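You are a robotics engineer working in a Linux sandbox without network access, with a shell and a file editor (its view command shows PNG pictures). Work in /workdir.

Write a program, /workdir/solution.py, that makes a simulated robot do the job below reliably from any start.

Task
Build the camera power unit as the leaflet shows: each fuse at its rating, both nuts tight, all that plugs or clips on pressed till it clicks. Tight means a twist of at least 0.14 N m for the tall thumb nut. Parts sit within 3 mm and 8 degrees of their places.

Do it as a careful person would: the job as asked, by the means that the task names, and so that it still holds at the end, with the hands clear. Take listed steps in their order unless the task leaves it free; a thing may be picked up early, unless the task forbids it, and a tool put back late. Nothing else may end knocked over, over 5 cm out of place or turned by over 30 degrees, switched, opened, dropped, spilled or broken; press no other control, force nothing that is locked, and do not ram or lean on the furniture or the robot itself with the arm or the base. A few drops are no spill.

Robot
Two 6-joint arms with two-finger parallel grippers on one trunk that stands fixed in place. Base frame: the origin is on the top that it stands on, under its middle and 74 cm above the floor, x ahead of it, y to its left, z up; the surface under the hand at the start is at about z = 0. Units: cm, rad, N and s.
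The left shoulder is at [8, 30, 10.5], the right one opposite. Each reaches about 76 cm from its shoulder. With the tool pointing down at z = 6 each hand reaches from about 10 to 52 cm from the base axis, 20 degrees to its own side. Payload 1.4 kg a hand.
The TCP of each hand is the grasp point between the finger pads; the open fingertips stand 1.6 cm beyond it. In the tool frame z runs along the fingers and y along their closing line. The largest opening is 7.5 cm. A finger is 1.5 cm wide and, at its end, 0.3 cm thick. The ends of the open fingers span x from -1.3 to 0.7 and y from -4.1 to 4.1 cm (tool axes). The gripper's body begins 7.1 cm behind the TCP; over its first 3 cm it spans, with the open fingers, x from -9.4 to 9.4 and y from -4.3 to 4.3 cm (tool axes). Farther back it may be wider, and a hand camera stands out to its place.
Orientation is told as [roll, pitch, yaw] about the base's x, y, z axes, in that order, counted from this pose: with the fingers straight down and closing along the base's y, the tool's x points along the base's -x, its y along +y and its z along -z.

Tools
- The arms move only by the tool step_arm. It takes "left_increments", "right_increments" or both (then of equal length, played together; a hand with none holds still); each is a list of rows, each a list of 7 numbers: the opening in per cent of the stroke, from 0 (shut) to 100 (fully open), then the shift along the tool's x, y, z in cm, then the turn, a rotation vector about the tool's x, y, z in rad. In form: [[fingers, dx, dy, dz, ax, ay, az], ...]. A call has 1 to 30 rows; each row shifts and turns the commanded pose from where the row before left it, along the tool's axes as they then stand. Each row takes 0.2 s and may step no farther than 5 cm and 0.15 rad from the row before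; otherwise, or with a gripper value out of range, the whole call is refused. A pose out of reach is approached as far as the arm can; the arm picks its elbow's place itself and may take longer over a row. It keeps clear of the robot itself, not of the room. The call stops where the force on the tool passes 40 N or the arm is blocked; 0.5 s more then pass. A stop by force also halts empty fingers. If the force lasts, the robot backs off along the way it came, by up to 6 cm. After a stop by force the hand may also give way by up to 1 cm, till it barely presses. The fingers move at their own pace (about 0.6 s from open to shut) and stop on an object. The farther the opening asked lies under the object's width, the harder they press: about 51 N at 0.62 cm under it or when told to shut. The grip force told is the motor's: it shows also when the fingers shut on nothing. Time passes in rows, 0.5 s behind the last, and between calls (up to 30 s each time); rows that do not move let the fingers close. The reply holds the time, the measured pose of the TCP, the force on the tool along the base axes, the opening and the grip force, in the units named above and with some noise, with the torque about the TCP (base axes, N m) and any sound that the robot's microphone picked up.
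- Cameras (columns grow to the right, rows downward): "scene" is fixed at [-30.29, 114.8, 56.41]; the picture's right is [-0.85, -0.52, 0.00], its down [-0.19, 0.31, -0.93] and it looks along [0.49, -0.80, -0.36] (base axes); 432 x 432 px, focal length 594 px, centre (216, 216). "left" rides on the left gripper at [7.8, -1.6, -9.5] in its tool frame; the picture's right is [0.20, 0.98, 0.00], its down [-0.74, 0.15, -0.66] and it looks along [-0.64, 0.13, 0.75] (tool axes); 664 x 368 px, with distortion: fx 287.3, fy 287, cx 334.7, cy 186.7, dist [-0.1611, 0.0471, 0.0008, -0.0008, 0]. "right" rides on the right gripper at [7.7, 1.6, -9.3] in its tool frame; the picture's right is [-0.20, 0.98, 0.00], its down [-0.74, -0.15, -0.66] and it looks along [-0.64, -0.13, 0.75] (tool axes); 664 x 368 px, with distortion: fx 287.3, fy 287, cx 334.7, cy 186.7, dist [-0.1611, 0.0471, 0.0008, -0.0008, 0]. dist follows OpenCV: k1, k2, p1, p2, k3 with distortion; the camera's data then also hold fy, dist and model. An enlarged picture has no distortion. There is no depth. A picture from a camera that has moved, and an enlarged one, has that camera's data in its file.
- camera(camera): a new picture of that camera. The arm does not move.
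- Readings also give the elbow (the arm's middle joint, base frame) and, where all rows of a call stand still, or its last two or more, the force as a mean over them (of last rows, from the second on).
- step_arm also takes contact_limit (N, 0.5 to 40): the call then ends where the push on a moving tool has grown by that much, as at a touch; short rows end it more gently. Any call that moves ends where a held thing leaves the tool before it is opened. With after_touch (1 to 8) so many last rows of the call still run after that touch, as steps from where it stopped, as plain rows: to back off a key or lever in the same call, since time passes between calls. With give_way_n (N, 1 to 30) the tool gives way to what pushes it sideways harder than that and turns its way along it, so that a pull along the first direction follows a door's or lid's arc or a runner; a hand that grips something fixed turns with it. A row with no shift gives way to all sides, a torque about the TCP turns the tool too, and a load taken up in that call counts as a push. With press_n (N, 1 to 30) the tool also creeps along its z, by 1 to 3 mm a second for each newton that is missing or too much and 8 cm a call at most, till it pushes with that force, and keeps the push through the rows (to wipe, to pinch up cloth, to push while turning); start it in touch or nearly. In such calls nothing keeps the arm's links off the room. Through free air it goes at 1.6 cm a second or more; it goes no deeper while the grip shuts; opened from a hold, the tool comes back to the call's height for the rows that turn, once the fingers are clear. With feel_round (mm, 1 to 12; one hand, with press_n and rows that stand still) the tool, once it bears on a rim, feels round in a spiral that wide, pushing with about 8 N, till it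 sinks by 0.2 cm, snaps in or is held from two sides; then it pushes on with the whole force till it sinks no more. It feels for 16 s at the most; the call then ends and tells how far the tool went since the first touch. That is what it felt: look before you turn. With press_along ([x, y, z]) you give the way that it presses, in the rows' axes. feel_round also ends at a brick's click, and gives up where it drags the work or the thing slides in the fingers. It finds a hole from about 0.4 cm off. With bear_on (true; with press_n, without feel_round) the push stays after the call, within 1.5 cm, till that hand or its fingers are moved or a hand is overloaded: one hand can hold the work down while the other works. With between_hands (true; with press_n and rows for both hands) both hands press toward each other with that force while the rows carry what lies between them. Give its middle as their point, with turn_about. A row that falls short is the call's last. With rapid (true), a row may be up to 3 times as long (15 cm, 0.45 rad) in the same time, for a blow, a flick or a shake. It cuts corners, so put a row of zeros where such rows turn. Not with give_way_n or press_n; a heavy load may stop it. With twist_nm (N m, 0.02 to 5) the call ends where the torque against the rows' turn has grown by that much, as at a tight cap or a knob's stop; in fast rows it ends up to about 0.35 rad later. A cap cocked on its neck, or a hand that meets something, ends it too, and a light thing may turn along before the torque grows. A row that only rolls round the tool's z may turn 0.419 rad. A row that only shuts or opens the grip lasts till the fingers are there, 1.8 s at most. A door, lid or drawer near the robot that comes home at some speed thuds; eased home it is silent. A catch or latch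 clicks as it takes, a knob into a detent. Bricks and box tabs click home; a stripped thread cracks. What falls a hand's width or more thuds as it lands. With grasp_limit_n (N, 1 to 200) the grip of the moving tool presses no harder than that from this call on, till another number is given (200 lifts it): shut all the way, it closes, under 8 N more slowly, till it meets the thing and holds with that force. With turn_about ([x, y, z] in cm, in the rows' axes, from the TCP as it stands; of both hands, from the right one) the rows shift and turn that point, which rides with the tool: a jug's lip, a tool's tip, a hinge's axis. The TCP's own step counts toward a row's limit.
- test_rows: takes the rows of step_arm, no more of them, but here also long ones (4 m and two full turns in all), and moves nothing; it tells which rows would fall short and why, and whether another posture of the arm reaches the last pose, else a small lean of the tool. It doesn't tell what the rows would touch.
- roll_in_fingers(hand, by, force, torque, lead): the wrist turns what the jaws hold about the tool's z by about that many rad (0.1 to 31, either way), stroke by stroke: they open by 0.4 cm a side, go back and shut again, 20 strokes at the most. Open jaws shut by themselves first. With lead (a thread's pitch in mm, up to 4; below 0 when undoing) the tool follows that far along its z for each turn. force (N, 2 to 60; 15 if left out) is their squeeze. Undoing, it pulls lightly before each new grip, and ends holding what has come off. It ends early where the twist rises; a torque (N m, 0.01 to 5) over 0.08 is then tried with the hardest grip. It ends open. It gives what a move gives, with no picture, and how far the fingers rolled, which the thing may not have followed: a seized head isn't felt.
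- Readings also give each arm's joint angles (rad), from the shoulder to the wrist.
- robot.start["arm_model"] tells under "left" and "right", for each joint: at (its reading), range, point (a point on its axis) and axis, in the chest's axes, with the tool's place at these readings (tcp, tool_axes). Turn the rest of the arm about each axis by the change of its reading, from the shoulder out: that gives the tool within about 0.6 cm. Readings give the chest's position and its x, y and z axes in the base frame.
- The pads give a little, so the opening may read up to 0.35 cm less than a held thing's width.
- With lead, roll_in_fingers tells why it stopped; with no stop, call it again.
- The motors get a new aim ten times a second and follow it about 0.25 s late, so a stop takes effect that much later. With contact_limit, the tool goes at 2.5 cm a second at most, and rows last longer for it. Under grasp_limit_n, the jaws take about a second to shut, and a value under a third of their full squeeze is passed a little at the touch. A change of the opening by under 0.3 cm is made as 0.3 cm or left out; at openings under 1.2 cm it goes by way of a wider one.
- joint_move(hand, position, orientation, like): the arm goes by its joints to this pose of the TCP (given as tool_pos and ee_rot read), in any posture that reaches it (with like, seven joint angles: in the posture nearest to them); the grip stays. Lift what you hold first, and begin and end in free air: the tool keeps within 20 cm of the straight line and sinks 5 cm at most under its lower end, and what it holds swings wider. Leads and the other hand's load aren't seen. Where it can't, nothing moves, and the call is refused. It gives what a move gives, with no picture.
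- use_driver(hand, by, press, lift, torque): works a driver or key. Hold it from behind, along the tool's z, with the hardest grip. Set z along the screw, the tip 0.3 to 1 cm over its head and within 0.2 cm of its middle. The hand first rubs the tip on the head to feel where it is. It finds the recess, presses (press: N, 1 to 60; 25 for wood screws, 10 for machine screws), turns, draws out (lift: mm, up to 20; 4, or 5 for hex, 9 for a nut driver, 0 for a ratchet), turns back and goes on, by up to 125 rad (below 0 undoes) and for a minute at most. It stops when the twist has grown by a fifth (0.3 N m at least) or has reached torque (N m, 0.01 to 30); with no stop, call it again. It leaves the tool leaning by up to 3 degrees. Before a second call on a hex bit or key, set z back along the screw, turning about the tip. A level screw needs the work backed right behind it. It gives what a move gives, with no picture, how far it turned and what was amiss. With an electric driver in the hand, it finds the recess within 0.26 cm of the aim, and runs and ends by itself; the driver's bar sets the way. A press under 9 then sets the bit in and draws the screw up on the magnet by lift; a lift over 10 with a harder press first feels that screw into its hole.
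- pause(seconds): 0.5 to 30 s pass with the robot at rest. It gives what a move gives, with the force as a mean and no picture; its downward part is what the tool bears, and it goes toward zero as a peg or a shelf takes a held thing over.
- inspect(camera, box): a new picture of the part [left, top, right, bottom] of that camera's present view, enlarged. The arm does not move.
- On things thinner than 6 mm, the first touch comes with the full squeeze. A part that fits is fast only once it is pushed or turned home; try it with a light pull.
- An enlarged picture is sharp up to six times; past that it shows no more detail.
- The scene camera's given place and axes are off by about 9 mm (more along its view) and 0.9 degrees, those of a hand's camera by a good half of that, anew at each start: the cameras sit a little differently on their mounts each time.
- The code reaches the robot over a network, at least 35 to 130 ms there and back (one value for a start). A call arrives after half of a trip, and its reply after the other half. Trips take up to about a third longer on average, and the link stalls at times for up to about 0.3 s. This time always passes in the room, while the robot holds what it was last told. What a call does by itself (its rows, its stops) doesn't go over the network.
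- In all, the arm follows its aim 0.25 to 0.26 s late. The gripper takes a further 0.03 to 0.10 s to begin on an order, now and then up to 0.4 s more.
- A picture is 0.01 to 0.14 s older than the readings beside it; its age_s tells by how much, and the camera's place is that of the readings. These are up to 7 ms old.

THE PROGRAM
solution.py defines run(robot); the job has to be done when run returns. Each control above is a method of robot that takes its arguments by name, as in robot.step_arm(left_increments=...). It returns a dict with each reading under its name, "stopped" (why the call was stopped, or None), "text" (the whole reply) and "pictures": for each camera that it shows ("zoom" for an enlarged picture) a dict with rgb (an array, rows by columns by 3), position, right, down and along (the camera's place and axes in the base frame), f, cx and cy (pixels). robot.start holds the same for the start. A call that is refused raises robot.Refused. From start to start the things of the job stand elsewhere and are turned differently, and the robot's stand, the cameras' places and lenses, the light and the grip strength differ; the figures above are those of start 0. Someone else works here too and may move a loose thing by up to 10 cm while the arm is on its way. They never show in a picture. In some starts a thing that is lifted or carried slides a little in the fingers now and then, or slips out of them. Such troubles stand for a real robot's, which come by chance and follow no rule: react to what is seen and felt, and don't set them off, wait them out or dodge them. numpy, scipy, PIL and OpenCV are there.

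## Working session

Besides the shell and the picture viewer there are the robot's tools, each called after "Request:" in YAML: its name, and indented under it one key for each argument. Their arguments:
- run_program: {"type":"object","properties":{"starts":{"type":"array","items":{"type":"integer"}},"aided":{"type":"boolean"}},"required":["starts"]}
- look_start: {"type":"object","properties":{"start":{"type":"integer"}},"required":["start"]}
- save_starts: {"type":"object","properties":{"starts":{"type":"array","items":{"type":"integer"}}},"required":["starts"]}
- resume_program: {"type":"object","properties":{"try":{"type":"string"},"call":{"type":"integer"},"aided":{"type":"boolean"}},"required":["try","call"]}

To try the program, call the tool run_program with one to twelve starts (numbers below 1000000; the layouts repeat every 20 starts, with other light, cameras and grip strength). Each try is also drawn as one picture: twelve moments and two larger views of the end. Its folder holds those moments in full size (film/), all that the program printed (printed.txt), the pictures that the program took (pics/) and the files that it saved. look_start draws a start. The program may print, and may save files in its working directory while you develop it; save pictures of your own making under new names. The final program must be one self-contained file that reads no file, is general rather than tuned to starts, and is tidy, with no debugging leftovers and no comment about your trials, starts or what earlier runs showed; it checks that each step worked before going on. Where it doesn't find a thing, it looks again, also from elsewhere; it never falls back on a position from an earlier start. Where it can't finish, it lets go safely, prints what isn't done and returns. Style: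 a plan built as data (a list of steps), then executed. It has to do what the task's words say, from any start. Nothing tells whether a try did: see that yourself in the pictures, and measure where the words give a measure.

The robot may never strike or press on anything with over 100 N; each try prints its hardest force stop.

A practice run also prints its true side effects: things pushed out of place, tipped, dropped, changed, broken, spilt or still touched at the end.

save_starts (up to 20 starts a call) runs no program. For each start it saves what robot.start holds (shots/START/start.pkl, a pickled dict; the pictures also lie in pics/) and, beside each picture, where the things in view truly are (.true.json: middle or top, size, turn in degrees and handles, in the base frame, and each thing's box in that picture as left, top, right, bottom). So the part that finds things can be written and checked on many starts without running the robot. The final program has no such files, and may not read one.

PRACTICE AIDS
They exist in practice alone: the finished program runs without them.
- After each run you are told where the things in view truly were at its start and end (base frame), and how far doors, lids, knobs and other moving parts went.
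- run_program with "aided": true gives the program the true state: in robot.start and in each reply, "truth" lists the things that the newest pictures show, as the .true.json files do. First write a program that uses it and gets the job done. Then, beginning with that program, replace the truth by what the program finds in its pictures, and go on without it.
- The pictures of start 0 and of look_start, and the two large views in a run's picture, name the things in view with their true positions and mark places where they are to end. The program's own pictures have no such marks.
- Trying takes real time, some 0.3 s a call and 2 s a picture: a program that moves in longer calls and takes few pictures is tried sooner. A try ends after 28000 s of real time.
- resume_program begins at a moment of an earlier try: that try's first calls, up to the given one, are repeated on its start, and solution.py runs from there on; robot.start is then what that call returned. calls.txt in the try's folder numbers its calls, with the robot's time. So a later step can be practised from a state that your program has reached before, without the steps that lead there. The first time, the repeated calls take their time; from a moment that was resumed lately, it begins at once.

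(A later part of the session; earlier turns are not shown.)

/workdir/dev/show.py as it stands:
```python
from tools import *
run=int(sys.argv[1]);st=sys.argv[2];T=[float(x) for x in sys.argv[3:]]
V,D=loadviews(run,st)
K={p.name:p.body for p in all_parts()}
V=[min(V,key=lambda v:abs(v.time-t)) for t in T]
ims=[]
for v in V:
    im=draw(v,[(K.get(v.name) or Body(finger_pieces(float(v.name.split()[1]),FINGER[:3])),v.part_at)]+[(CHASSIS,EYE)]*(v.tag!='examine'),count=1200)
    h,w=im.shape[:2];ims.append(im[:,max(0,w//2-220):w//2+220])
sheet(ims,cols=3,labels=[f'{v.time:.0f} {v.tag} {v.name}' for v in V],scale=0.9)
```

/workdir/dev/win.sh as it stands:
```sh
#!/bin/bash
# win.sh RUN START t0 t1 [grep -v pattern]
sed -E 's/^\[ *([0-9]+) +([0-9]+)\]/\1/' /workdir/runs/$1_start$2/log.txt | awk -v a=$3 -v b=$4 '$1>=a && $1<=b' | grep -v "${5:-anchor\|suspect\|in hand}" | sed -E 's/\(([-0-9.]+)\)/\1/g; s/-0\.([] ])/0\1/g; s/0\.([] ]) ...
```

Request:
run_program:
  starts: [303,304,307,309]
  aided: true

```text
start 303: the program ran to its end; ended at 1880 s after 1393 calls; force stops 0; side effects: none; picture: runs/029_start303/film.png
truly, at the start (base frame, cm): supply module middle [53.4, 26.7, 2.2], turned -172.0 degrees; standby block battery middle [45.5, -22.0, 3.5], turned -90.0 degrees; purple blade fuse middle [26.3, 19.0, 1.2], turned -45.0 degrees; terminal block middle [13.3, 13.9, 0.6], turned 120.0 degrees; red blade fuse middle [37.4, 36.8, 0.3], turned -177.0 degrees; grey blade fuse middle [36.0, 16.5, 1.9], turned -90.0 degrees; terminal block middle [38.4, 22.0, 1.5], turned 101.0 degrees; orange blade fuse middle [27.7, 25.0, 1.2], turned -24.0 degrees; terminal block middle [48.5, 3.9, 1.5], turned 154.0 degrees; fuse guard middle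 [42.4, -37.8, 1.6], turned -161.0 degrees; plug-in relay middle [35.5, -20.5, 3.0], turned -90.0 degrees; round buzzer middle [42.2, -32.0, 1.9], turned -112.0 degrees; tamper contact middle [29.7, -44.0, 0.6], turned -25.0 degrees; tall thumb nut middle [49.0, 15.0, 2.9], turned -90.0 degrees; tall thumb nut middle [41.6, 15.9, 1.8], turned 28.0 degrees; battery clip middle [48.9, -29.6, 2.1], turned 105.0 degrees
truly, at the end (base frame, cm): supply module middle [41.2, 3.7, 2.9], turned -90.0 degrees; standby block battery middle [45.5, -22.0, 3.5], turned -90.0 degrees; terminal block middle [30.7, -2.0, 3.4], turned -91.0 degrees; terminal block middle [30.7, 1.4, 3.4], turned -90.0 degrees; fuse guard middle [34.5, 3.1, 3.6], turned 90.0 degrees; plug-in relay middle [31.0, -5.8, 4.3], turned -90.0 degrees; round buzzer middle [35.1, -5.8, 3.2], turned -113.0 degrees; tamper contact middle [41.5, -6.0, 2.9], turned -90.0 degrees; tall thumb nut middle [42.3, -1.4, 4.2], turned -119.0 degrees; tall thumb nut middle [42.3, 8.8, 4.2], turned 166.0 degrees; battery clip middle [48.9, -29.6, 2.1], turned 104.0 degrees; orange t-shirt middle [46.1, 46.8, 4.5], its own corners (two of the hem, then the upper outer ends) [[50.5, 56.8, 0.2], [48.5, 53.5, 0.1], [42.1, 56.5, 3.0], [43.6, 56.6, 0.4]], the middle of its top edge [43.9, 40.9, 7.7], 13% lying open
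[1876 3707] FAILED total
[1880 3711] DONE terminal block*1 3 A fuse*6 5 A fuse*8 cpu 269 MB 538

start 304: the program ran to its end; ended at 1692 s after 1313 calls; force stops 1, the hardest at 44 N; side effects: none; picture: runs/029_start304/film.png
truly, at the start (base frame, cm): supply module middle [48.1, 23.0, 2.3], turned -178.0 degrees; standby block battery middle [45.5, -22.0, 3.5], turned -90.0 degrees; purple blade fuse middle [36.0, 21.0, 1.9], turned -90.0 degrees; terminal block middle [20.0, 6.3, 0.6], turned -133.0 degrees; red blade fuse middle [36.9, 32.4, 1.2], turned -82.0 degrees; terminal block middle [18.5, 10.9, 0.6], turned -7.0 degrees; grey blade fuse middle [32.5, 13.3, 1.2], turned 158.0 degrees; terminal block middle [24.4, 23.8, 0.9], turned 81.0 degrees; orange blade fuse middle [36.0, 25.5, 1.9], turned -90.0 degrees; terminal block middle [46.1, 16.0, 1.5], turned -27.0 degrees; fuse guard middle [29.0, -27.5, 2.4], turned -90.0 degrees; plug-in relay middle [31.2, -18.3, 2.0], turned -85.0 degrees; round buzzer middle [41.6, -30.3, 1.9], turned 35.0 degrees; tamper contact middle [41.7, -43.8, 0.6], turned -93.0 degrees; tall thumb nut middle [49.8, 6.4, 1.8], turned 13.0 degrees; tall thumb nut middle [39.4, 17.7, 1.8], turned -87.0 degrees
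truly, at the end (base frame, cm): supply module middle [41.0, 3.8, 2.9], turned -90.0 degrees; standby block battery middle [36.6, -11.4, 4.1], turned -90.0 degrees; terminal block middle [30.7, 1.4, 3.4], turned -90.0 degrees; terminal block middle [30.7, -2.0, 3.4], turned -90.0 degrees; terminal block middle [30.7, 4.8, 3.4], turned -91.0 degrees; terminal block middle [30.7, 8.2, 3.4], turned -90.0 degrees; fuse guard middle [34.5, 3.1, 3.6], turned 91.0 degrees; plug-in relay middle [31.0, -5.8, 4.3], turned -90.0 degrees; round buzzer middle [35.1, -5.8, 3.2], turned 21.0 degrees; tamper contact middle [41.5, -6.0, 2.9], turned -89.0 degrees; tall thumb nut middle [42.3, -1.4, 4.2], turned 175.0 degrees; tall thumb nut middle [42.3, 8.8, 4.2], turned 58.0 degrees; battery clip middle [21.7, 3.7, 2.4], turned -165.0 degrees; orange t-shirt middle [46.1, 46.8, 4.5], its own corners (two of the hem, then the upper outer ends) [[50.5, 56.8, 0.2], [48.5, 53.5, 0.1], [42.1, 56.5, 3.0], [43.6, 56.5, 0.4]], the middle of its top edge [43.8, 40.6, 7.5], 13% lying open
[1684 3686] FAILED total
[1692 3693] DONE terminal block*1 3 A fuse*1 battery clip*5 cpu 218 MB 525

start 307: the program ran to its end; ended at 2116 s after 1519 calls; force stops 1, the hardest at 40 N; side effects: none; picture: runs/029_start307/film.png
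truly, at the start (base frame, cm): supply module middle [50.1, 31.2, 2.3], turned 12.0 degrees; standby block battery middle [48.0, -18.8, 3.5], turned -17.0 degrees; purple blade fuse middle [33.1, 25.2, 1.2], turned 120.0 degrees; terminal block middle [32.9, 32.8, 1.5], turned 163.0 degrees; red blade fuse middle [38.3, 35.8, 1.2], turned -58.0 degrees; grey blade fuse middle [33.0, 21.6, 1.2], turned 22.0 degrees; terminal block middle [16.2, 27.2, 0.6], turned -49.0 degrees; orange blade fuse middle [36.0, 30.5, 1.9], turned -90.0 degrees; terminal block middle [50.1, 15.0, 1.5], turned 41.0 degrees; fuse guard middle [27.7, -32.4, 1.6], turned 86.0 degrees; plug-in relay middle [31.6, -16.2, 2.0], turned 102.0 degrees; round buzzer middle [32.2, -35.4, 1.0], turned -4.0 degrees; tamper contact middle [42.8, -29.9, 1.5], turned 9.0 degrees; tall thumb nut middle [49.0, 20.0, 2.9], turned -90.0 degrees; tall thumb nut middle [41.5, 22.4, 1.8], turned 57.0 degrees; battery clip middle [49.3, -33.2, 2.1], turned -142.0 degrees
truly, at the end (base frame, cm): supply module middle [39.9, 8.6, 2.9], turned -86.0 degrees; standby block battery middle [36.5, -6.8, 4.1], turned -86.0 degrees; terminal block middle [29.7, 5.5, 3.4], turned -84.0 degrees; terminal block middle [29.3, 12.3, 3.4], turned -85.0 degrees; terminal block middle [30.0, 2.1, 3.4], turned -83.0 degrees; terminal block middle [29.5, 8.9, 3.4], turned -86.0 degrees; fuse guard middle [33.4, 7.5, 3.6], turned -85.0 degrees; plug-in relay middle [30.6, -1.7, 4.4], turned -88.0 degrees; round buzzer middle [34.7, -1.4, 3.2], turned 24.0 degrees; tamper contact middle [41.1, -1.1, 2.9], turned -85.0 degrees; tall thumb nut middle [41.5, 3.6, 4.2], turned -174.0 degrees; tall thumb nut middle [40.8, 13.7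, 4.2], turned 68.0 degrees; battery clip middle [49.3, -33.2, 2.1], turned -142.0 degrees; orange t-shirt middle [46.1, 51.9, 4.6], its own corners (two of the hem, then the upper outer ends) [[50.5, 61.8, 0.2], [48.5, 58.5, 0.1], [42.1, 61.5, 3.0], [43.6, 61.6, 0.4]], the middle of its top edge [43.9, 46.0, 7.8], 12% lying open
[2112 3787] FAILED total
[2116 3790] DONE terminal block*1 terminal block*1 terminal block*5 3 A fuse*4 cpu 339 MB 631

start 309: the program ran to its end; ended at 2127 s after 1488 calls; force stops 2, the hardest at 46 N; side effects: none; picture: runs/029_start309/film.png
truly, at the start (base frame, cm): supply module middle [49.3, 31.9, 2.3], turned -143.0 degrees; standby block battery middle [48.5, -17.6, 3.5], turned 8.0 degrees; purple blade fuse middle [38.5, 27.5, 1.2], turned -56.0 degrees; terminal block middle [30.0, 37.9, 1.5], turned -120.0 degrees; red blade fuse middle [36.0, 35.0, 1.9], turned -90.0 degrees; terminal block middle [18.8, 18.1, 0.6], turned -147.0 degrees; grey blade fuse middle [36.0, 21.5, 1.9], turned -90.0 degrees; orange blade fuse middle [32.8, 30.5, 1.2], turned -91.0 degrees; terminal block middle [41.0, 18.5, 1.5], turned 97.0 degrees; fuse guard middle [28.6, -35.0, 0.7], turned 178.0 degrees; plug-in relay middle [50.0, -1.7, 2.0], turned -120.0 degrees; round buzzer middle [42.0, -35.6, 1.4], turned 161.0 degrees; tamper contact middle [42.9, -37.7, 0.6], turned 45.0 degrees; tall thumb nut middle [49.6, 21.8, 1.8], turned 131.0 degrees; tall thumb nut middle [41.1, 22.9, 1.8], turned 19.0 degrees; battery clip middle [48.3, -25.5, 2.1], turned 8.0 degrees
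truly, at the end (base frame, cm): supply module middle [41.1, 8.8, 2.9], turned -90.0 degrees; standby block battery middle [48.5, -17.6, 3.5], turned 8.0 degrees; purple blade fuse middle [34.6, 13.2, 3.6], turned 90.0 degrees; terminal block middle [30.1, 37.9, 1.5], turned -120.0 degrees; red blade fuse middle [34.6, 9.8, 3.6], turned 90.0 degrees; terminal block middle [18.8, 18.1, 0.6], turned -147.0 degrees; grey blade fuse middle [34.6, 6.4, 3.6], turned -90.0 degrees; terminal block middle [18.9, 9.5, 0.6], turned 145.0 degrees; orange blade fuse middle [32.9, 30.5, 1.2], turned -91.0 degrees; terminal block middle [41.0, 18.5, 1.5], turned 97.0 degrees; fuse guard middle [28.6, -35.0, 0.7], turned 178.0 degrees; plug-in relay middle [31.1, -0.8, 4.3], turned -90.0 degrees; round buzzer middle [34.9, -1.0, 3.9], turned -7.0 degrees; tamper contact middle [41.6, -1.0, 2.9], turned -90.0 degrees; tall thumb nut middle [42.4, 13.8, 4.2], turned -147.0 degrees; tall thumb nut middle [42.4, 3.6, 4.2], turned 49.0 degrees
[1597 2810] FAILED buzzer limit
[2122 3672] FAILED total
[2127 3676] DONE stock:2 A fuse thumb nut*17 tamper contact*1 buzzer*13 2 A fuse*2 cpu 373 MB 511
```

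```bash
cd /workdir; nproc; uptime; for s in 303 304 307 309; do echo "== $s"; grep "=====\|PRINT\|FAILED" runs/029_start$s/log.txt | grep -v "in place" | sed -E 's/^\[ *([0-9]+) +([0-9]+)\]/\1/; s/ call [0-9]+//; s/PRINT //; s/===== /#/; s/terminal block/T/; s/thumb nut/N/; s/A fuse/A/' | cut -c1-60 | tr '\n' ';'; echo; done
```

```text
2
 14:00:34 up 1 day,  1:20,  0 users,  load average: 0.05, 0.01, 0.00
== 303
144 #supply module;215 #N;255 #N;292 #relay;326 #buzzer;362 #tamper contact;439 #3 A;468 3 A: the right arm does not reach there;508 3 A: the right arm does not reach there;604 3 A: it has slid in the fingers;668 3 A: it does not lie where it was seen;720 3 A: the right arm was stopped on its way: None;760 #10 A;851 #2 A;890 #5 A;957 5 A: it has slid in the fingers;999 5 A: it has slid in the fingers;1027 5 A: the right arm does not reach there;1144 5 A: it has slid in the fingers;1184 5 A: the right arm does not reach there;1276 5 A: the right hand met something;1414 #fuse guard;1495 #T;1576 #T;1645 #T;1701 T: the grip missed it;1790 #T;1876 FAILED total;
== 304
131 #supply module;196 #N;231 #N;269 #relay;366 #buzzer;404 #tamper contact;482 #3 A;556 3 A: it does not click;601 #10 A;690 #2 A;817 #5 A;854 #fuse guard;943 #T;1021 #T;1099 #T;1174 #T;1231 T: the grip missed it;1320 #battery;1350 #battery clip;1475 battery clip: it does not click;1506 battery clip: it does not click;1535 battery clip: it does not click;1672 battery clip: it has slid in the fingers;1684 FAILED total;
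== 307
331 #supply module;370 #N;400 #N;430 #relay;503 #buzzer;585 #tamper contact;658 #3 A;712 3 A: the right arm does not reach there;747 3 A: it has slid in the fingers;798 3 A: the right arm does not reach there;935 #10 A;999 #2 A;1067 #5 A;1112 #fuse guard;1188 #T;1310 #T;1355 T: the grip missed it;1451 #T;1492 T: the other hand did not see it;1595 #T;1707 T: it slipped out of the fingers;1872 T: the grip missed it;1891 T: it does not lie where it was seen;1940 T: something has been moved;1962 #battery;2112 FAILED total;
== 309
219 #supply module;286 #N;347 #N;691 N: it does not lie where it was seen;858 #relay;930 #buzzer;1011 buzzer: it does not click;1351 buzzer: it does not click;1380 buzzer: it does not click;1445 buzzer: it does not lie where it was seen;1597 buzzer: it does not click;1597 FAILED buzzer limit;1597 #tamper contact;1645 tamper contact: the grip missed it;1738 #3 A;1834 #10 A;1873 #2 A;2122 FAILED total;
```

```bash
cd /workdir; head -c 600 runs/029_start303/calls.txt; ls runs/029_start303; ls runs/029_start303/pics | wc -l; for r in 028_start222 028_start243 029_start304 029_start307 026_start*; do [ -d runs/$r ] && tail -1 runs/$r/log.txt | cut -c1-40; done; for d in runs/026_start*; do tail -1 $d/log.txt | cut -c1-30; done; W=150 dev/win.sh 029 303 439 760 "anchor\|suspect\|  bear\|  pushed" | head -90
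```

```text
1 2.9 s step_arm
2 3.0 s camera
3 7.6 s step_arm
4 7.7 s camera
5 11.4 s step_arm
6 13.2 s step_arm
7 13.3 s camera
8 15.8 s step_arm
9 15.8 s camera
10 18.3 s step_arm
11 18.4 s camera
12 18.6 s inspect
13 22.9 s step_arm
14 26.1 s step_arm
15 26.1 s camera
16 29.0 s step_arm
17 29.1 s camera
18 31.6 s step_arm
19 31.6 s camera
20 31.8 s inspect
21 34.0 s step_arm
22 34.0 s camera
23 37.5 s step_arm
24 37.5 s camera
25 40.4 s step_arm
26 40.5 s camera
27 44.1 s step_arm
28 44.2 s camera
29 46.7 s step_arm
30 46.7 s camera
31 50.0 s step_arm
32 50.1 s camera
33 54.7 s step_arm
34 54.8 s cameracalls.txt
film
film.png
log.txt
pics
printed.txt
solution.py
views.pkl
934
[ 648 2120] DONE stock:fuse guard cpu 10
[ 524 1809] DONE cpu 83 MB 439
[1692 3693] DONE terminal block*1 3 A fu
[2116 3790] DONE terminal block*1 termin
[1489 3485] DONE thumb nut*1 3
[2200 4565] DONE stock:supply 
[1534 3111] DONE 3 A fuse*1 cp
[2255 5697] DONE stock:battery
439 PRINT tamper contact: in place
439 ===== 3 A fuse call 318
447 examine 3 A fuse [2.02, 1.54, 1.33] [1.94, 1.23, 1.22] .7 .0
447 OFF examine [ .07 -.34 -.45] tilt 88
447 plan 3 A fuse (7.07, [('r', True, .15, .99), ('l', True, .8, .8)])
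447 with handover 7.07 2
461 sight 3 A fuse .52 332 [-.02 -.03 -.02] [-.01 .01 -.02]
466 at part [ .03 .09 .06 0 0 0] [.3, 1.2, 2.7]
467 gripped 1.78 1.87 55.2
468 in hand 3 A fuse .35 252 [ .04 -.01 .01] [ .02 .01 0] gap 1.78
468 PRINT 3 A fuse: the right arm does not reach there
471 in hand 3 A fuse .42 252 [ .02 .01 -.03] [0 .01 0] gap 1.78
477 sight 3 A fuse .53 355 [-.1 .11 .09] [-.04 .01 .02]
477 left at [ .07 .08 -.13 .02 .04 0] sure True
487 examine 3 A fuse [1.89, 1.5, 1.45] [1.76, 1.35, 1.3] .41 .0
487 plan 3 A fuse (7.07, [('r', True, .15, .99), ('l', True, .8, .8)])
487 with handover 7.07 2
501 sight 3 A fuse .61 263 [ 0 -.03 0] [-.01 0 0]
506 at part [ .05 .02 0 0 0 0] [.0, 2.2, 1.6]
507 gripped 1.78 1.87 55.3
508 in hand 3 A fuse .51 234 [ .1 0 -.06] [.01 .12 .01] gap 1.78
508 PRINT 3 A fuse: the right arm does not reach there
511 in hand 3 A fuse .57 228 [ .04 -.01 -.01] [.01 .03 .01] gap 1.78
517 sight 3 A fuse .21 377 [-.08 .1 -.01] [-.01 .01 .02]
517 left at [ .1 -.13 -.09 -.02 -.01 0] sure False
518 examine 3 A fuse [1.94, 1.4, 1.26] [1.82, 1.2, 1.13] .62 .0
518 plan 3 A fuse (7.5, [('r', True, .15, .99), ('l', True, .8, .8)])
518 with handover 7.5 2
527 sight 3 A fuse .63 262 [ .06 .03 -.05] [0 0 -.01]
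532 at part [ .09 .08 .13 0 0 0] [-.6, -.3, .8]
532 gripped 1.78 1.87 54.9
533 in hand 3 A fuse .33 290 [.06 .03 .03] [-.01 .03 0] gap 1.78
541 in hand 3 A fuse .4 286 [-.01 .01 .01] [ 0 -.01 0] gap 1.78
541 OFF hand [ .26 -.2 .16] tilt 1
541 line up .13 [ .13 -.03 .1] [ .04 -.1 .06 .01 -.01 0]
543 in hand 3 A fuse .41 288 [-.01 -.01 .01] [ .01 0 0] gap 1.78
543 OFF hand [ .2 -.22 .12] tilt 1
543 line up .15 [ .08 .03 -.11] [0 -.08 -.12 0 0 0]
545 in hand 3 A fuse .43 234 [0 0 0] [0 0 0] gap 1.78
545 OFF hand [ .2 -.26 .14] tilt 1
545 line up .21 [-.01 .1 -.1] [ .05 -.13 -.16 0 .01 0]
546 in hand 3 A fuse .45 251 [0 0 .01] [0 0 0] gap 1.78
546 line up .54 [ .01 -.01 .08] [ .01 -.12 .23 0 0 0]
548 bear .31 0 .0 -> [-.04 -.04 .73 0 0 0] [1.5, 11.4, .8]
549 bear -.12 0 .0 -> [-.13 -.05 .7 -.01 .01 0] [.9, 6.2, 3.1]
551 bear .2 0 .3 -> [-.21 -.16 .74 -.01 .01 0] [.6, 4.0, .3]
560 bear .23 0 .55 -> [-.31 .18 .24 0 0 -.01] [-.1, -4.5, -1.1]
561 bear -.4 0 .0 -> [-.34 -.02 .25 -.01 .01 0] [3.7, 14.6, -.5]
561 in hand 3 A fuse .39 284 [ 0 -.02 .01] [.01 0 0] gap 1.78
561 stands at [-.44 -.12 .22 -.01 .01 0] sight [-.13 -.12 .98] rest .0
562 in hand 3 A fuse .46 285 [-.01 .01 .01] [0 0 0] gap 1.78
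564 in hand 3 A fuse .47 236 [-.01 0 0] [ 0 0 0] gap 1.78
564 line up .49 [-.04 -.1 -.06] [-.13 -.2 -.11 0 0 .01]
566 in hand 3 A fuse .53 234 [0 0 0] [0 0 0] gap 1.78
566 line up .51 [ .09 .06 -.09] [ 0 0 -.11 .01 0 0]
567 bear -.03 0 .0 -> [-.06 -.14 .69 -.01 0 0] [1.5, 6.7, 1.2]
570 bear .19 0 .3 -> [-.27 -.1 .75 -.01 0 0] [2.1, 14.9, -.2]
578 bear .25 0 .55 -> [.01 .14 .61 .01 .01 0] [-1.2, 5.1, .6]
578 in hand 3 A fuse .51 234 [-.02 -.01 0] [ 0 -.01 0] gap 1.78
578 stands at [-.08 .07 .6 .01 -.01 0] sight [-.13 -.09 .99] rest .0
579 in hand 3 A fuse .51 239 [-.01 0 .01] [0 -.01 0] gap 1.78
581 in hand 3 A fuse .51 236 [ .01 0 0] [ 0 .01 0] gap 1.78
581 line up .48 [-.04 .05 -.02] [-.18 -.07 .04 .01 .01 0]
582 in hand 3 A fuse .51 236 [0 0 0] [ 0 0 0] gap 1.78
582 line up .51 [ 0 -.02 .04] [-.09 -.1 0 0 0 0]
584 in hand 3 A fuse .52 236 [0 0 .01] [0 0 0] gap 1.78
584 line up .49 [-.06 -.04 .14] [-.14 -.12 .15 0 0 0]
586 in hand 3 A fuse .55 237 [0 0 0] [0 0 0] gap 1.78
586 line up .55 [ .04 .04 -.19] [-.05 -.01 -.21 0 0 0]
587 bear -.13 0 .0 -> [-.05 -.14 .72 -.02 0 0] [-2.5, -9.9, .0]
590 bear .22 0 .3 -> [-.14 -.1 .63 -.01 0 0] [-1.6, -6.1, -1.6]
598 bear .13 0 .55 -> [-.03 .16 .74 0 .02 -.01] [-1.6, -4.2, -.6]
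598 in hand 3 A fuse .49 236 [-.01 0 0] [ 0 -.01 0] gap 1.78
598 stands at [-.17 .09 .79 0 .01 -.01] sight [-.15 -.1 .98] rest .0
599 in hand 3 A fuse .57 230 [0 -.01 0] [ .01 0 0] gap 1.78
601 in hand 3 A fuse .49 231 [0 -.01 0] [.02 0 0] gap 1.78
601 line up .5 [ .71 2.26 -1.43] [ .66 2.24 -1.54 .11 -.05 0]
604 in hand 3 A fuse .5 231 [0 -.01 0] [ .01 0 .01] gap 1.78
604 OFF hand [-.05 -.25 -.38] tilt 9
604 line up .22 [ .73 2.73 -1.21] [ .48 2.57 -1.16 .16 -.01 0]
604 PRINT 3 A fuse: it has slid in the fingers
611 said right stopped in row 1 (right hand): the arm was blocked (hand on something outside); the commanded pose is now the measured one step_arm
619 in hand 3 A fuse .56 212 [.08 0 .02] [0 .08 .01] gap 1.78
625 sight 3 A fuse .64 335 [ .19 -.03 .01] [-.04 0 .01]
625 left at [ 0 -.16 .02 .01 .04 0] sure True
629 examine 3 A fuse [1.82, 1.32, 1.31] [1.74, 1.13, 1.04] .6 .0
629 shove 3 A fuse [-18.81 5.02 .28] .22 [-2.65 -4.59 0] left
640 sight 3 A fuse .48 544 [ .01 .02 -.08] [-.03 .01 0]
649 shoved [ .21 -.02 .16 0 0 0] [.3, 2.9, -1.1]
658 examine 3 A fuse [1.31, 1.21, 1.19] [1.14, .94, .8, -.7] .2 .0bash: [: too many arguments
```

```bash
cd /workdir; cat src/e_arm.py | head -90; W=135 dev/win.sh 029 303 890 1060 "anchor\|suspect\|  bear\|  pushed\|in hand\|examine\|OFF" | head -40
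```

```text
# ======================================================================== the arms

SHOULDER, UPPER_ARM, FOREARM, FOREARM_BEND, WRIST, HAND, HAND_OFFSET = 2.0, 26.4, 25.224, 0.2402, 7.4, 16.62, 4.4
STROKE = 7.5


class Trouble(Exception):
    """A step did not go as it should."""


def forward(q):
    """Tool poses for joint angles, from the middle of the shoulder; also a point and the axis of each joint."""
    swing, lift, bend, nod, wag, roll = np.moveaxis(q, -1, 0)[..., None]
    out, side = np.cos(swing) * X + np.sin(swing) * Y, np.cos(swing) * Y - np.sin(swing) * X

    def link(pitch):
        return out * np.sin(pitch) + Z * np.cos(pitch)

    elbow = SHOULDER * out + UPPER_ARM * link(lift)
    wrist = elbow + FOREARM * link(lift + bend - FOREARM_BEND)
    ahead, back = link(lift + bend + nod), link(lift + bend + nod + math.pi / 2)
    hub = wrist + WRIST * ahead
    z, across = ahead * np.cos(wag) + side * np.sin(wag), side * np.cos(wag) - ahead * np.sin(wag)
    x, y = back * np.cos(roll) + across * np.sin(roll), across * np.cos(roll) - back * np.sin(roll)
    tools = poses(np.stack([x, y, z], -1), hub + HAND * z + HAND_OFFSET * x)
    points = np.stack([0 * out, SHOULDER * out, elbow, wrist, hub, hub], -2)
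    return tools, points, np.stack([0 * out + Z, side, side, side, -back, z], -2)


def backward(tools):
    """Joint angles for tool poses; an arm that is too short for one is stretched out straight."""
    x, z = tools[..., :3, 0], tools[..., :3, 2]
    hub = tools[..., :3, 3] - HAND * z - HAND_OFFSET * x
    swing = np.arctan2(hub[..., 1:2], hub[..., :1])
    out, side = np.cos(swing) * X + np.sin(swing) * Y, np.cos(swing) * Y - np.sin(swing) * X

    def dot(a, b):
        return (a * b).sum(-1, keepdims=True)

    wag, pitch = np.arcsin(np.clip(dot(z, side), -1, 1)), np.arctan2(dot(z, out), z[..., 2:]) % (2 * math.pi)
    ahead, back = out * np.sin(pitch) + Z * np.cos(pitch), out * np.cos(pitch) - Z * np.sin(pitch)
    u, v = dot(hub - WRIST * ahead, out) - SHOULDER, (hub - WRIST * ahead)[..., 2:]
    cosine = (u * u + v * v - UPPER_ARM ** 2 - FOREARM ** 2) / (2 * UPPER_ARM * FOREARM)
    knee = np.arccos(np.clip(cosine, -1, 1))
    lift = np.arctan2(u, v) - np.arctan2(FOREARM * np.sin(knee), UPPER_ARM + FOREARM * np.cos(knee))
    bend = knee + FOREARM_BEND
    roll = np.arctan2(dot(x, side * np.cos(wag) - ahead * np.sin(wag)), dot(x, back))
    return np.concatenate([swing, lift, bend, pitch - lift - bend, wag, roll], -1)


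def camera_pose(picture):
    u, _, v = np.linalg.svd(np.c_[picture["right"], picture["down"], picture["along"]])
    return pose(u @ v, picture["position"])


class Linkage:
    """Where an arm's camera and fingers truly are for its readings, learnt from sightings of the bench."""

    # foot (6), zeros of the joints (6), their sag (6), camera mount (6)
    DOUBT = np.r_[5, 5, 0.4, 0.012, 0.012, 0.1, 0.001, [0.05] * 5, 0.001, [0.02] * 5, [0.6] * 3, [0.015] * 3]
    PLAY = np.diag(np.r_[[0.09] * 3, [0.003] * 3] ** 2)

    def __init__(self, foot, mount):
        self.foot, self.given_mount = foot, mount
        self.errors, self.spread = np.zeros(24), np.diag(self.DOUBT ** 2)
        self.sightings, self.seen_mount = [], None

    def wrist_to_camera(self, errors):
        return nudged(self.given_mount, errors[18:])

    @property
    def mount(self):
        """The camera's pose with respect to the fingers."""
        return self.wrist_to_camera(self.errors) if self.seen_mount is None else self.seen_mount

    @staticmethod
    def misreading(q, errors):
        tools, points, axes = forward(q)
        lever = np.cross(axes, tools[..., None, :3, 3] - points)[..., 2] / -30
        return errors[6:12] + errors[12:18] * lever

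    def shape(self, q, errors=None):
        """The true poses of the camera and the places of the joints."""
        errors = self.errors if errors is None else errors
        tools, points, _ = forward(q + self.misreading(q, errors))
        foot = nudged(self.foot, errors[:6])
        return foot @ tools @ self.wrist_to_camera(errors), apply(foot, points)

    def tools(self, q):
        return self.shape(q)[0] @ inv(self.mount)
890 PRINT 2 A fuse: in place
890 ===== 5 A fuse call 666
894 plan 5 A fuse (10.46, [('l', False, .8, .8), ('r', True, .15, .99), ('l', True, .72, .72)])
894 with handover 10.46 3
900 sight 5 A fuse .37 421 [-.04 .07 .05] [ .01 -.02 .02]
905 at part [-.06 .04 0 0 0 -.01] [.7, .3, 3.9]
906 gripped 1.76 1.92 54.6
916 sight 5 A fuse .39 432 [-.03 .03 -.02] [-.03 -.01 0]
916 left at [-.08 .04 -.03 .01 .02 .02] sure True
916 plan 5 A fuse (7.42, [('r', True, .15, .99), ('l', True, .72, .72)])
916 with handover 7.42 2
931 sight 5 A fuse .61 260 [ .02 -.07 -.01] [-.01 .01 0]
935 at part [ .04 -.02 .04 0 0 0] [-.7, -2.2, 2.2]
936 gripped 1.78 1.87 55.3
945 line up .24 [ .25 .01 -.35] [ .34 -.19 -.42 0 0 -.01]
946 line up .44 [-.07 .01 -.21] [-.13 -.05 -.21 0 0 .01]
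948 line up .48 [-.02 .11 -.21] [-.08 0 -.2 0 0 0]
950 line up .45 [ .74 2.23 -1.] [ .64 2.23 -.98 .11 -.02 -.01]
952 bear -.4 0 .0 -> [ .69 2.27 .06 .1 -.03 0] [.1, 12.4, 1.1]
952 stands at [ .58 2.23 -.01 .11 -.01 0] sight [-.06 .01 1.] rest .0
957 line up .22 [ .92 2.98 -1.79] [ .72 2.87 -1.75 .17 .03 .03]
957 PRINT 5 A fuse: it has slid in the fingers
974 sight 5 A fuse .35 344 [ .05 .11 -.1] [ 0 .02 -.01]
974 left at [-.13 -.04 -.27 0 0 -.02] sure False
976 plan 5 A fuse (7.16, [('r', True, .15, .99), ('l', True, .72, .72)])
976 with handover 7.16 2
984 sight 5 A fuse .55 270 [ .02 -.04 .01] [0 0 0]
988 at part [ .07 0 .01 0 0 0] [-.6, -2.6, -.4]
990 gripped 1.78 1.87 55.1
998 line up .15 [-.25 -.13 -.56] [-.11 -.12 -.51 -.03 0 0]
999 line up .16 [ .12 -.07 -.14] [ .37 .03 -.22 0 -.14 0]
999 PRINT 5 A fuse: it has slid in the fingers
1011 sight 5 A fuse .37 265 [-.29 -.21 -.16] [-.08 -.02 -.05]
1011 left at [ .11 -.19 .01 .06 -.07 -.02] sure False
1012 plan 5 A fuse (7.48, [('r', True, .15, .99), ('l', True, .72, .72)])
1012 with handover 7.48 2
1021 sight 5 A fuse .57 267 [-.04 .05 -.01] [-.01 0 -.01]
1025 at part [.06 .06 .06 0 0 0] [.3, -.2, 2.1]
1026 gripped 1.78 1.87 55.8
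1027 PRINT 5 A fuse: the right arm does not reach there
```

```bash
cd /workdir; for s in 303 304 307 309; do echo == $s; grep -A4 "\] guide" runs/029_start$s/log.txt | grep -v "anchor\|^--\|said\|OFF" | sed -E 's/^\[ *([0-9]+) +([0-9]+)\]/\1/; s/0\.([0-9])/.\1/g; s/-?0\.([] ])/0\1/g; s/terminal block/T/' | awk '/guide/{printf "\n%s", $0} /at part/{sub(/^[0-9]+ at part/,"");split($0,a," "); printf " | at %s %s %s", a[1],a[2],a[3]} /gripped/{printf " | gap %s/%s", $3,$4} /in hand/{sub(/^[0-9]+ in hand/,""); sub(/\] \[.*/,""); printf " |%s", $0} /PRINT/{printf " MISS"}' | cut -c1-170; echo; done
```

```text
== 303

819 guide .29 309 [ .11 .18 -.08] cos .07 | at [ .03 -.04 | gap .43/.52 | 10 A fuse .34 227 [-.11 -.02 -.08
1383 guide .4 330 [-.13 .09 0 ] cos .35 | at [-.02 .13 .09 | gap .43/.52 | 5 A fuse .4 252 [ .07 .01 -.03
1452 guide .28 223 [ .19 -.03 -.08] cos .4 | at [-.07 .02 .01 | gap 1.43/1.47 | fuse guard .37 173 [-.06 .03 .08
1542 guide .31 203 [-.15 .05 -.15] cos -.88 | at [ 0 -.09 | gap 1.51/1.64 | T .3 702 [ .01 -.01 -.08
1612 guide .22 187 [-.02 -.07 .63] cos -.89 | at [-.06 0 .08 | gap 1.51/1.64 | T .3 659 [-.02 -.02 -.11
1694 guide .37 212 [.04 .01 .31] cos -.93 | at [-.1 -.01 .03 | gap .0/1.64 MISS
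1761 guide .25 521 [ .02 -.08 -.11] cos -.41 | at [ .04 -.11 | gap 1.51/1.64 | T .33 710 [.07 0 .04
1844 guide .27 534 [-.02 .03 -.06] cos -.4 | at [ .03 -.07 | gap 1.51/1.64 | T .27 740 [ .12 -.01 .05

== 304

321 guide .21 505 [-.03 -.12 -.35] cos -.6 | at [ .04 -.03 | gap 2.62/2.75 | relay .33 616 [ .09 0 .19
444 guide .4 266 [-.21 -.08 -.1 ] cos .16 | at [ .01 .2 | gap 1.08/1.193 | tamper contact .25 527 [-.05 .04 -.06
634 guide .4 343 [ .05 .08 -.21] cos .15 | at [-.04 .13 .14 | gap .43/.52 | 10 A fuse .26 263 [.11 .01 .05
984 guide .22 525 [-.16 .22 -.11] cos -.44 | at [-.12 -.06 .09 | gap 1.51/1.64 | T .26 766 [ .19 0 .09
1141 guide .18 587 [-.09 .21 .13] cos -.41 | at [ .13 .06 | gap 1.51/1.64 | T .22 721 [.23 0 .11
1223 guide .32 704 [-.01 .04 .46] cos -.49 | at [ .05 -.08 | gap .0/1.64 MISS
1288 guide .24 35 [-.04 -.2 -.01] cos -.92 | at [-.03 .02 -.01 | gap 1.51/1.64 | T .28 719 [ .18 0 .09
1384 guide .25 136 [-.12 -.09 -.09] cos -.79 | at [-.03 .05 .08 | gap 5.02/5.13 | battery clip .57 651 [.03 0 .12

== 307

623 guide .31 290 [-.21 -.06 -.09] cos .3 | at [-.07 -.04 .18 | gap 1.07/1.193 | tamper contact .13 457 [-.13 .04 -.02
967 guide .25 597 [ .06 .1 -.16] cos -.27 | at [ .03 -.06 | gap 1.78/1.87 | 10 A fuse .32 334 [.13 .02 .08
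1034 guide .31 297 [ .02 .17 -.23] cos .07 | at [-.13 -.1 .1 | gap .44/.52 | 2 A fuse .36 236 [-.02 .01 0 
1152 guide .26 321 [-.06 -.32 -.15] cos -.33 | at [ .02 -.04 | gap 1.44/1.47 | fuse guard .26 159 [.04 .01 .17
1348 guide .3 247 [.02 .18 .33] cos -.9 | at [-.05 0 .06 | gap .0/1.64 MISS
1422 guide .27 525 [-.09 -.11 .16] cos -.48 | at [ .07 -.05 | gap 1.52/1.64 | T .35 657 [ .08 -.01 .05

== 309

1638 guide .2 464 [ .08 -.15 -.27] cos -.93 | at [ .03 -.08 | gap .0/2.8 MISS
1706 guide .4 287 [-.16 .01 .01] cos .22 | at [-.01 .02 .05 | gap 1.06/1.193 | tamper contact .28 542 [ .06 -.02 -.03
```

```bash
cd /workdir; W=130 dev/win.sh 029 304 1350 1690 "anchor\|suspect\|OFF xx" | grep -v "in hand" | head -75
```

```text
1350 examine battery [1.43, 1.18, 1.17] [1.52, 1.32, .89] .63 .68
1350 OFF examine [ .53 .08 -.63] tilt 0
1350 PRINT battery: in place
1350 ===== battery clip call 1038
1354 examine battery clip [1.41, 1.06, .8] [1.84, 1.33, .8] .51 .0
1354 plan battery clip (6.88, [('r', False, .51, .51), ('l', True, .27, .96)])
1354 with handover 6.75 2
1362 sight battery clip .63 765 [ .03 .05 -.04] [ 0 0 0]
1368 at part [ .09 .04 .13 0 0 0] [3.2, -.9, 2.4]
1369 gripped 5.02 5.13 35.9
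1380 sight battery clip .53 710 [-.02 -.07 -.2] [ .01 0 0]
1384 guide .25 136 [-.12 -.09 -.09] cos -.79
1388 at part [-.03 .05 .08 0 0 0] over
1390 gripped 5.02 5.13 36.1
1406 line up .41 [-.1 -.02 -.53] [-.12 0 -.44 .01 -.01 0]
1408 line up .43 [ .19 -.04 .67] [ .06 -.07 .59 -.02 -.01 0]
1411 line up .41 [ .01 .06 -.38] [-.08 .03 -.36 -.01 0 0]
1413 line up .44 [-.25 -.01 -.88] [-.31 .01 -.89 .01 .01 0]
1414 bear 2.81 0 .0 -> [-.1 .17 3.13 .01 0 0] [4.4, -7.9, 2.8]
1415 bear 2.28 0 .0 -> [-.12 .17 2.53 0 0 0] [5.7, -11.8, 3.9]
1417 bear 1.68 0 .0 -> [-.16 .15 1.85 .01 0 0] [3.0, -6.5, 2.7]
1418 bear 1.0 0 .0 -> [-.12 .17 1.32 0 0 0] [2.1, -4.0, 1.5]
1419 bear .47 0 .0 -> [-.09 .2 .85 0 0 0] [3.0, -6.8, 1.2]
1420 bear -.0 0 .0 -> [-.16 .13 .29 0 0 0] [2.1, -4.8, 2.2]
1420 stands at [-.18 .12 .26 0 0 0] sight [-.92 -.1 .37] rest .2
1422 pushed 9 0 [-.29 .11 .1] [0 0 0] [.4, .0, 6.2]
1423 pushed 16 0 [-.3 .11 .09] [0 0 .01] [-2.9, 4.2, 11.5]
1425 pushed 22 0 [-.38 .13 .05] [.01 .01 .01] [-1.9, 2.9, 19.2]
1426 pushed 24 0 [-.39 .13 .04] [.01 0 .01] [-1.0, -1.1, 22.9]
1430 pushed 24 .05 [-.5 .13 -.28] [.01 .02 .01] [.1, -2.0, 22.4]
1432 stands at [-.26 .1 .73 0 0 0] sight [-.93 -.11 .35] rest .2
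1434 bear .73 1 .0 -> [-.21 .12 .87 0 0 0] [.2, -.5, -.3]
1436 sight battery clip .09 435 [0 -.03 .01] [0 -.01 .03]
1436 OFF sight [ .08 -.02 .72] tilt 0
1436 left at [-.23 .1 .88 -.01 0 .03] sure False
1445 examine battery clip [1.2, 1.09, 1.06] [1.64, 1.0, .92] .64 .0
1458 pushed 9 0 [.04 .02 .25] [ 0 -.01 0] [-4.2, -2.3, 7.2]
1459 pushed 16 0 [.05 .02 .24] [ 0 -.01 0] [-.9, .8, 14.7]
1460 pushed 22 0 [.05 .03 .23] [0 0 0] [-1.6, .2, 21.8]
1462 pushed 26 0 [.04 .02 .23] [0 -.01 0] [-2.3, .5, 22.3]
1463 pushed 30 0 [.04 .03 .23] [0 -.01 0] [-2.2, -.7, 28.4]
1467 pushed 30 .05 [.04 .03 .23] [ 0 -.01 .01] [-.9, -1.4, 29.1]
1468 pushed 34 0 [.04 .02 .23] [0 -.01 .01] [1.0, 2.5, 34.8]
1472 pushed 34 .04 [.05 .03 .22] [ 0 0 .01] [-1.9, -1.1, 32.3]
1475 pressed home False
1475 PRINT battery clip: it does not click
1477 examine battery clip [1.03, .88, .83] [1.6, .99, .87] .61 .0
1488 pushed 9 0 [-.13 .1 .27] [ 0 0 0] [-.6, -.5, 8.6]
1490 pushed 16 0 [-.14 .1 .26] [0 0 0] [-.9, 1.1, 15.8]
1491 pushed 22 0 [-.14 .1 .25] [0 0 0] [-.7, .8, 20.2]
1493 pushed 26 0 [-.16 .1 .24] [0 0 0] [-3.4, 1.4, 22.8]
1494 pushed 30 0 [-.16 .1 .24] [-.01 0 0] [.2, 1.8, 28.0]
1498 pushed 30 .05 [-.16 .11 .24] [0 0 0] [-1.9, -.7, 28.5]
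1499 pushed 34 0 [-.16 .1 .24] [-.01 0 .01] [-2.8, .9, 33.0]
1503 pushed 34 .04 [-.14 .09 .24] [0 0 .01] [-1.7, -.4, 33.5]
1506 pressed home False
1506 PRINT battery clip: it does not click
1508 examine battery clip [1.34, .98, .97] [1.5, 1.03, .93] .47 .0
1508 OFF examine [ .22 .28 -.35] tilt 0
1518 pushed 9 0 [-.12 .04 .25] [0 -.01 .01] [.1, .5, 9.6]
1519 pushed 16 0 [-.13 .05 .23] [-.01 -.01 .01] [-2.7, -.1, 15.9]
1520 pushed 22 0 [-.13 .05 .23] [-.01 0 .01] [-1.5, -1.0, 22.6]
1522 pushed 26 0 [-.13 .04 .22] [-.02 0 .01] [.4, 1.9, 27.5]
1523 pushed 30 0 [-.13 .04 .22] [-.02 -.01 .01] [-3.7, -.5, 29.6]
1527 pushed 30 .05 [-.15 .04 .22] [-.01 -.01 .01] [-2.0, .1, 31.1]
1528 pushed 34 0 [-.12 .05 .21] [-.01 -.01 .01] [-2.5, .4, 35.3]
1532 pushed 34 .04 [-.13 .04 .21] [-.01 -.01 .01] [-4.4, -1.0, 33.5]
1535 pressed home False
1535 PRINT battery clip: it does not click
1537 examine battery clip [1.52, .98, .86] [1.71, .96, .79] .75 .0
1537 shove battery clip [-.31 -9.29 4.79] 2.33 [-5.3 0 0] right
1544 sight battery clip .36 650 [ .05 -.03 .12] [-.01 -.04 0]
1554 shoved [-.22 -.05 .13 0 0 0] [2.2, -1.3, .7]
1557 examine battery clip [.92, .84, .78] [1.46, .84, .66, .44] .62 .0
1557 plan battery clip (3.52, [('l', True, .98, .4)])
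```

```bash
cd /workdir; W=120 dev/win.sh 029 309 347 860 "anchor\|suspect\|in hand\|line up\|bear\|examine" | head -60 | awk '{printf "%s | ", $0} NR%2==0{print ""}'
```

```text
347 sight thumb nut .37 383 [.11 .09 .04] [ .01 -.03 .02] | 347 left at [-.01 .08 .53 .02 0 .03] sure True | 
347 PRINT thumb nut: in place | 347 ===== thumb nut call 208 | 
356 plan thumb nut (4.36, [('l', True, .2, 1.0)]) | 362 sight thumb nut .37 256 [ .24 .06 -.13] [ 0 0 -.01] | 
362 OFF sight [ .28 .12 -.08] tilt 80 | 367 at part [ .02 -.03 .06 0 0 0] [.1, .0, .9] | 
368 gripped 2.04 2.2 56.8 | 386 OFF hand [-.14 -.13 -.25] tilt 9 | 
386 stands at [-.44 -.31 .61 -.02 .07 0] sight [-.14 .02 .99] rest .55 | 388 OFF hand [-.13 -.17 -.23] tilt 9 | 
391 OFF hand [-.09 -.13 -.26] tilt 7 | 393 OFF hand [-.08 -.19 -.32] tilt 8 | 
394 OFF hand [-.08 -.21 -.19] tilt 8 | 397 OFF hand [-.04 -.21 -.29] tilt 10 | 
397 stands at [-.15 -.43 .6 -.04 .03 0] sight [-.1 -.05 .99] rest .55 | 399 OFF hand [-.07 -.2 -.23] tilt 9 | 
401 OFF hand [-.11 -.16 -.31] tilt 11 | 402 OFF hand [-.02 -.26 -.24] tilt 9 | 
404 OFF hand [ 0 -.26 -.22] tilt 8 | 406 OFF hand [ .04 -.17 -.32] tilt 9 | 
406 stands at [ .05 -.06 .76 -.01 .01 0] sight [-.05 -.06 1.] rest .55 | 410 sight thumb nut .16 263 [ .12 -.03 -.15] [-.02 .03 .01] | 
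410 OFF sight [-4.46 -.34 1.4] tilt 180 | 410 left at [-.09 .05 .66 .03 .02 .01] sure False | 
430 plan thumb nut False | 430 with handover inf 0 | 
430 shove thumb nut [10.36 .95 2.87] 1.28 [1.55 0 0] left | 441 sight thumb nut .27 533 [-.05 .05 .2] [-.02 -.01 0] | 
448 shoved [-.06 -.2 .08 0 0 0] [3.7, -5.5, 1.1] | 451 plan thumb nut False | 
451 with handover inf 0 | 451 shove thumb nut [10.38 1.04 2.87] 1.28 [1.46 .53 0] right | 
467 sight thumb nut .29 531 [-.1 -.08 .18] [-.01 -.02 0] | 475 shoved [ .23 -.22 .07 .01 0 0] [-4.0, -1.6, -.4] | 
485 plan thumb nut False | 485 with handover inf 0 | 
485 shove thumb nut [10.3 .97 2.87] 1.25 [1.57 1.32 0] right | 500 sight thumb nut .29 515 [-.06 .01 .1] [-.02 -.02 .01] | 
505 said right stopped in row 8 (right hand): the force on the tool changed by as much as was asked; the commanded pose  | 507 shoved [-.01 -.24 .13 .01 0 0] [1.8, 1.8, .7] | 
517 shove thumb nut [10.34 .91 2.87] 1.25 [.79 4.48 0] right | 527 sight thumb nut .32 429 [-.16 0 .16] [ 0 -.01 0] | 
532 said right stopped in row 3 (right hand): the force on the tool changed by as much as was asked; the commanded pose  | 533 shoved [ .76 -4.09 -1.3 .01 .01 0] [1.3, .0, -.8] | 
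562 plan thumb nut False | 562 with handover inf 0 | 
562 shove thumb nut [10.27 .92 2.87] 1.33 [ 1.69 -.62 0] left | 573 sight thumb nut .26 523 [.02 .15 .21] [-.02 0 .01] | 
581 shoved [-.08 -.19 .02 0 0 0] [-4.3, 1.8, .2] | 583 plan thumb nut False | 
583 with handover inf 0 | 583 shove thumb nut [10.33 1.15 2.87] 1.28 [1.46 .53 0] left | 
592 sight thumb nut .27 516 [-.04 -.07 .18] [-.02 -.01 .01] | 599 shoved [ .11 -.18 .04 0 .01 0] [-7.9, 6.3, -2.5] | 
602 plan thumb nut False | 602 with handover inf 0 | 
602 shove thumb nut [10.33 .99 2.87] 1.45 [1.55 0 0] left | 610 sight thumb nut .28 524 [-.05 .09 .15] [-.02 -.01 -.01] | 
```

```bash
cd /workdir; grep -l "battery clip" runs/*/log.txt | while read f; do echo -n "$f: "; awk '/===== battery clip/{p=1} p&&/heard|pushed|pressed|FAILED/{print}' $f | tail -2 | sed -E 's/^\[ *([0-9]+) +([0-9]+)\]/\1/' | cut -c1-70 | tr '\n' '|'; echo; done | grep "|" | head; grep -n "CLIP\|^NUT\|^BATTERY\|^BUZZER\|^TERMINAL\|^FUSES\|^GUARD\|^RELAY\|^TAMPER\|^MODULE" -A3 src/c_parts.py | cut -c1-190 | head -90; rm -f v/*.png; cd dev; python3 show.py 29 304 1350 1420 1432 1445 1477 1508
```

```text
runs/018_start10/log.txt: 232 said left heard: snap|343 said left heard: snap|
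runs/018_start14/log.txt: 221 said left heard: snap|312 said left heard: snap|
runs/023_start201/log.txt: 2270 FAILED battery clip limit|
runs/023_start203/log.txt: 1458 said left heard: snap|
runs/023_start209/log.txt: 2646 said right heard: snap|
runs/023_start211/log.txt: 2049 said right heard: snap|
runs/023_start218/log.txt: 1776 said right heard: snap | stopped in row 5 (right hand): the arm w|
runs/023_start219/log.txt: 2459 said right heard: snap|
runs/026_start222/log.txt: 1480 said right heard: snap|1480 pushed 22 0 [-0.26 -0.22 -0.76] [-0.02 0.01 -0. ] [0.0, 1.0, 18.1|
runs/026_start223/log.txt: 2188 said left heard: snap|2188 pushed 17 0 [0.13 0.18 0.09] [ 0.01 -0.01 0.01] [-1.1, 1.6, 15.8]|
54:FUSES = {2: fuse(GREY), 3: fuse(PURPLE), 5: fuse(ORANGE), 10: fuse(RED)}
55:MODULE = Kind([prism(ZINC, rect(5.09, 7.88), 0, 2.8, 0.08), patch(LEMON, rect(1.607, 6.78, -1.264), 2, 2.8),
56-               *(piece for side in (1, -1) for piece in (prism(ZINC, rect(1.77, 2.02, 1.22, side * 4.95), 0, 0.2),
57-                                                         patch(INK, ring(0.305, 1.2, side * 5.1, 12), 2, 0.2)))],
58-              [((5.09, 3, 0.4, 2.8), (0,)), ((5.09, 3, 0, 2.8), (2,))], (Z,), (X, -X, -Z),
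--
60:NUT = Kind([prism(BRASS, ring(1.118, n=24), 2.78, 3.9, 0.06), prism(BRASS, ring(0.582), 0, 2.78, 0.04),
61-            patch(INK, ring(0.33, n=12), 2, 0)],
62-           [((2.2, 0.3, 2.75, 3.9), (0,))], ((1, 0, 0.193),), (Z, -Z), 24, [(x, 17, BOARD_TOP) for x in (6.5, 12.5)], 1.15,
63-           fastening="thread")
64:RELAY = Kind([prism(BLUE, rect(2.744, 2.075), 0.5, 3.41, 0.08), prism(INK, rect(2.8, 2.143), 0, 0.5, 0.04),
65-              plug(INK, 2.22, 1.625, 0.415, 0.6), patch(ORANGE, rect(0.504, 1.218, -0.914), 2, 3.41)],
66-             [((2.75, 2.08, 0.6, 3.41), (0, 1))], (X, -X, Y, -Y, -Z), (Z,), 1, [(-1, -18.5, 1.585)], 0.6, 0.4, telltale=Z)
67:BUZZER = Kind([prism(INK, ring(1.05, n=24), 0, 1.304, 0.1), patch(GREY, ring(0.205, n=12), 2, 1.304),
68-               loft(ZINC, (ring(0.397), 0), (ring(0.397), -0.64), (ring(0.318), -0.725))],
69-              [((2.1, 0.3, 0, 1.3), (0,))], (-Z,), (X, Z), 24, [(-1, -25, 1.695)], 0.72, 0.35)
70:TAMPER = Kind([prism(RED, rect(1.193, 2.8), 0, 1.5, 0.08), prism(STEEL, rect(0.408, 2.2, 0, -0.206), 1.5, 1.613),
71-               plug(INK, 0.818, 1.829, 0.328, 0.708)],
72-              [((1.193, 2.8, 0, 1.5), (0, 1)), ((0.7, 1.7, -0.708, 1.613), (2,))], (X, -X), (Y, -Y, Z), 1, [(-1, -31.5, 1.695)], 0.7, 0.15, telltale=Z)
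73:GUARD = Kind([prism(YELLOW, rect(1.47, 13), 2.57, 2.87, 0.05), *walls(YELLOW, rect(1.47, 13), rect(0.95, 12.45), 0, 2.57, 0.001),
74-              patch((90, 72, 15), rect(0.95, 12.45), 2, 0)],
75-             [((1.47, 12, 0, 2.87), (0, 2))], (X, -X, Z), (-Z,), 2, entry=2.43, rest=0.15, squeeze=40, telltale=-Z)
76:TERMINAL = Kind([prism(GREEN, rect(1.24, 1.64), 0, 1.5, 0.07), plug(GREEN, 0.793, 1.504, 0.311, 0.796),
77-                 *(patch(INK, rect(0.495, 0.336, 0.084, y), 2, 1.5) for y in (-0.502, 0, 0.502)),
78-                 *(patch((140, 140, 145), ring(0.188, y, 0.845, 10), 0, -0.62) for y in (-0.502, 0, 0.502))],
79-                [((1.24, 1.64, 0, 1.5), (0, 1)), ((0.7, 1.4, -0.796, 1.5), (2,))], (X, -X, Y, -Y), (Z, -Z), 1, [(-6.5, y, 1.793) for y in HOLDER_Y], 0.8, 0.15,
--
81:BATTERY = Kind([prism(BLACK, rect(9.7, 4.265), 0, 5.173, 0.1),
82-                *(patch(colour, rect(0.884, 0.884, 3.9, y), 2, 5.173) for colour, y in ((RED, 1.24), (ZINC, -1.24))),
83-                *(patch(colour, rect(8.09, z1 - z0, 0, (z0 + z1) / 2), 1, y) for y in (2.133, -2.133)
84-                  for colour, z0, z1 in ((WHITE, 0.871, 3.587), ((60, 95, 200), 3.587, 4.455)))],
--
86:CLIP = Kind([prism(WHITE, rect(2.36, 5.1), 0, 0.424, 0.08),
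87-             *(loft(WHITE, (rect(2.4, 0.36, 0, side * 2.385), 0), (rect(2.4, 0.36, 0, side * 2.385), -4.08),
88-                    (rect(2.4, 0.235, 0, side * 2.447), -4.3)) for side in (1, -1))],
89-            [((2.4, 5.13, -1.8, 0.424), (1,))], (X, -X), (Y, -Y, Z, -Z), 2, entry=4.3, rest=0.2, squeeze=40)
```

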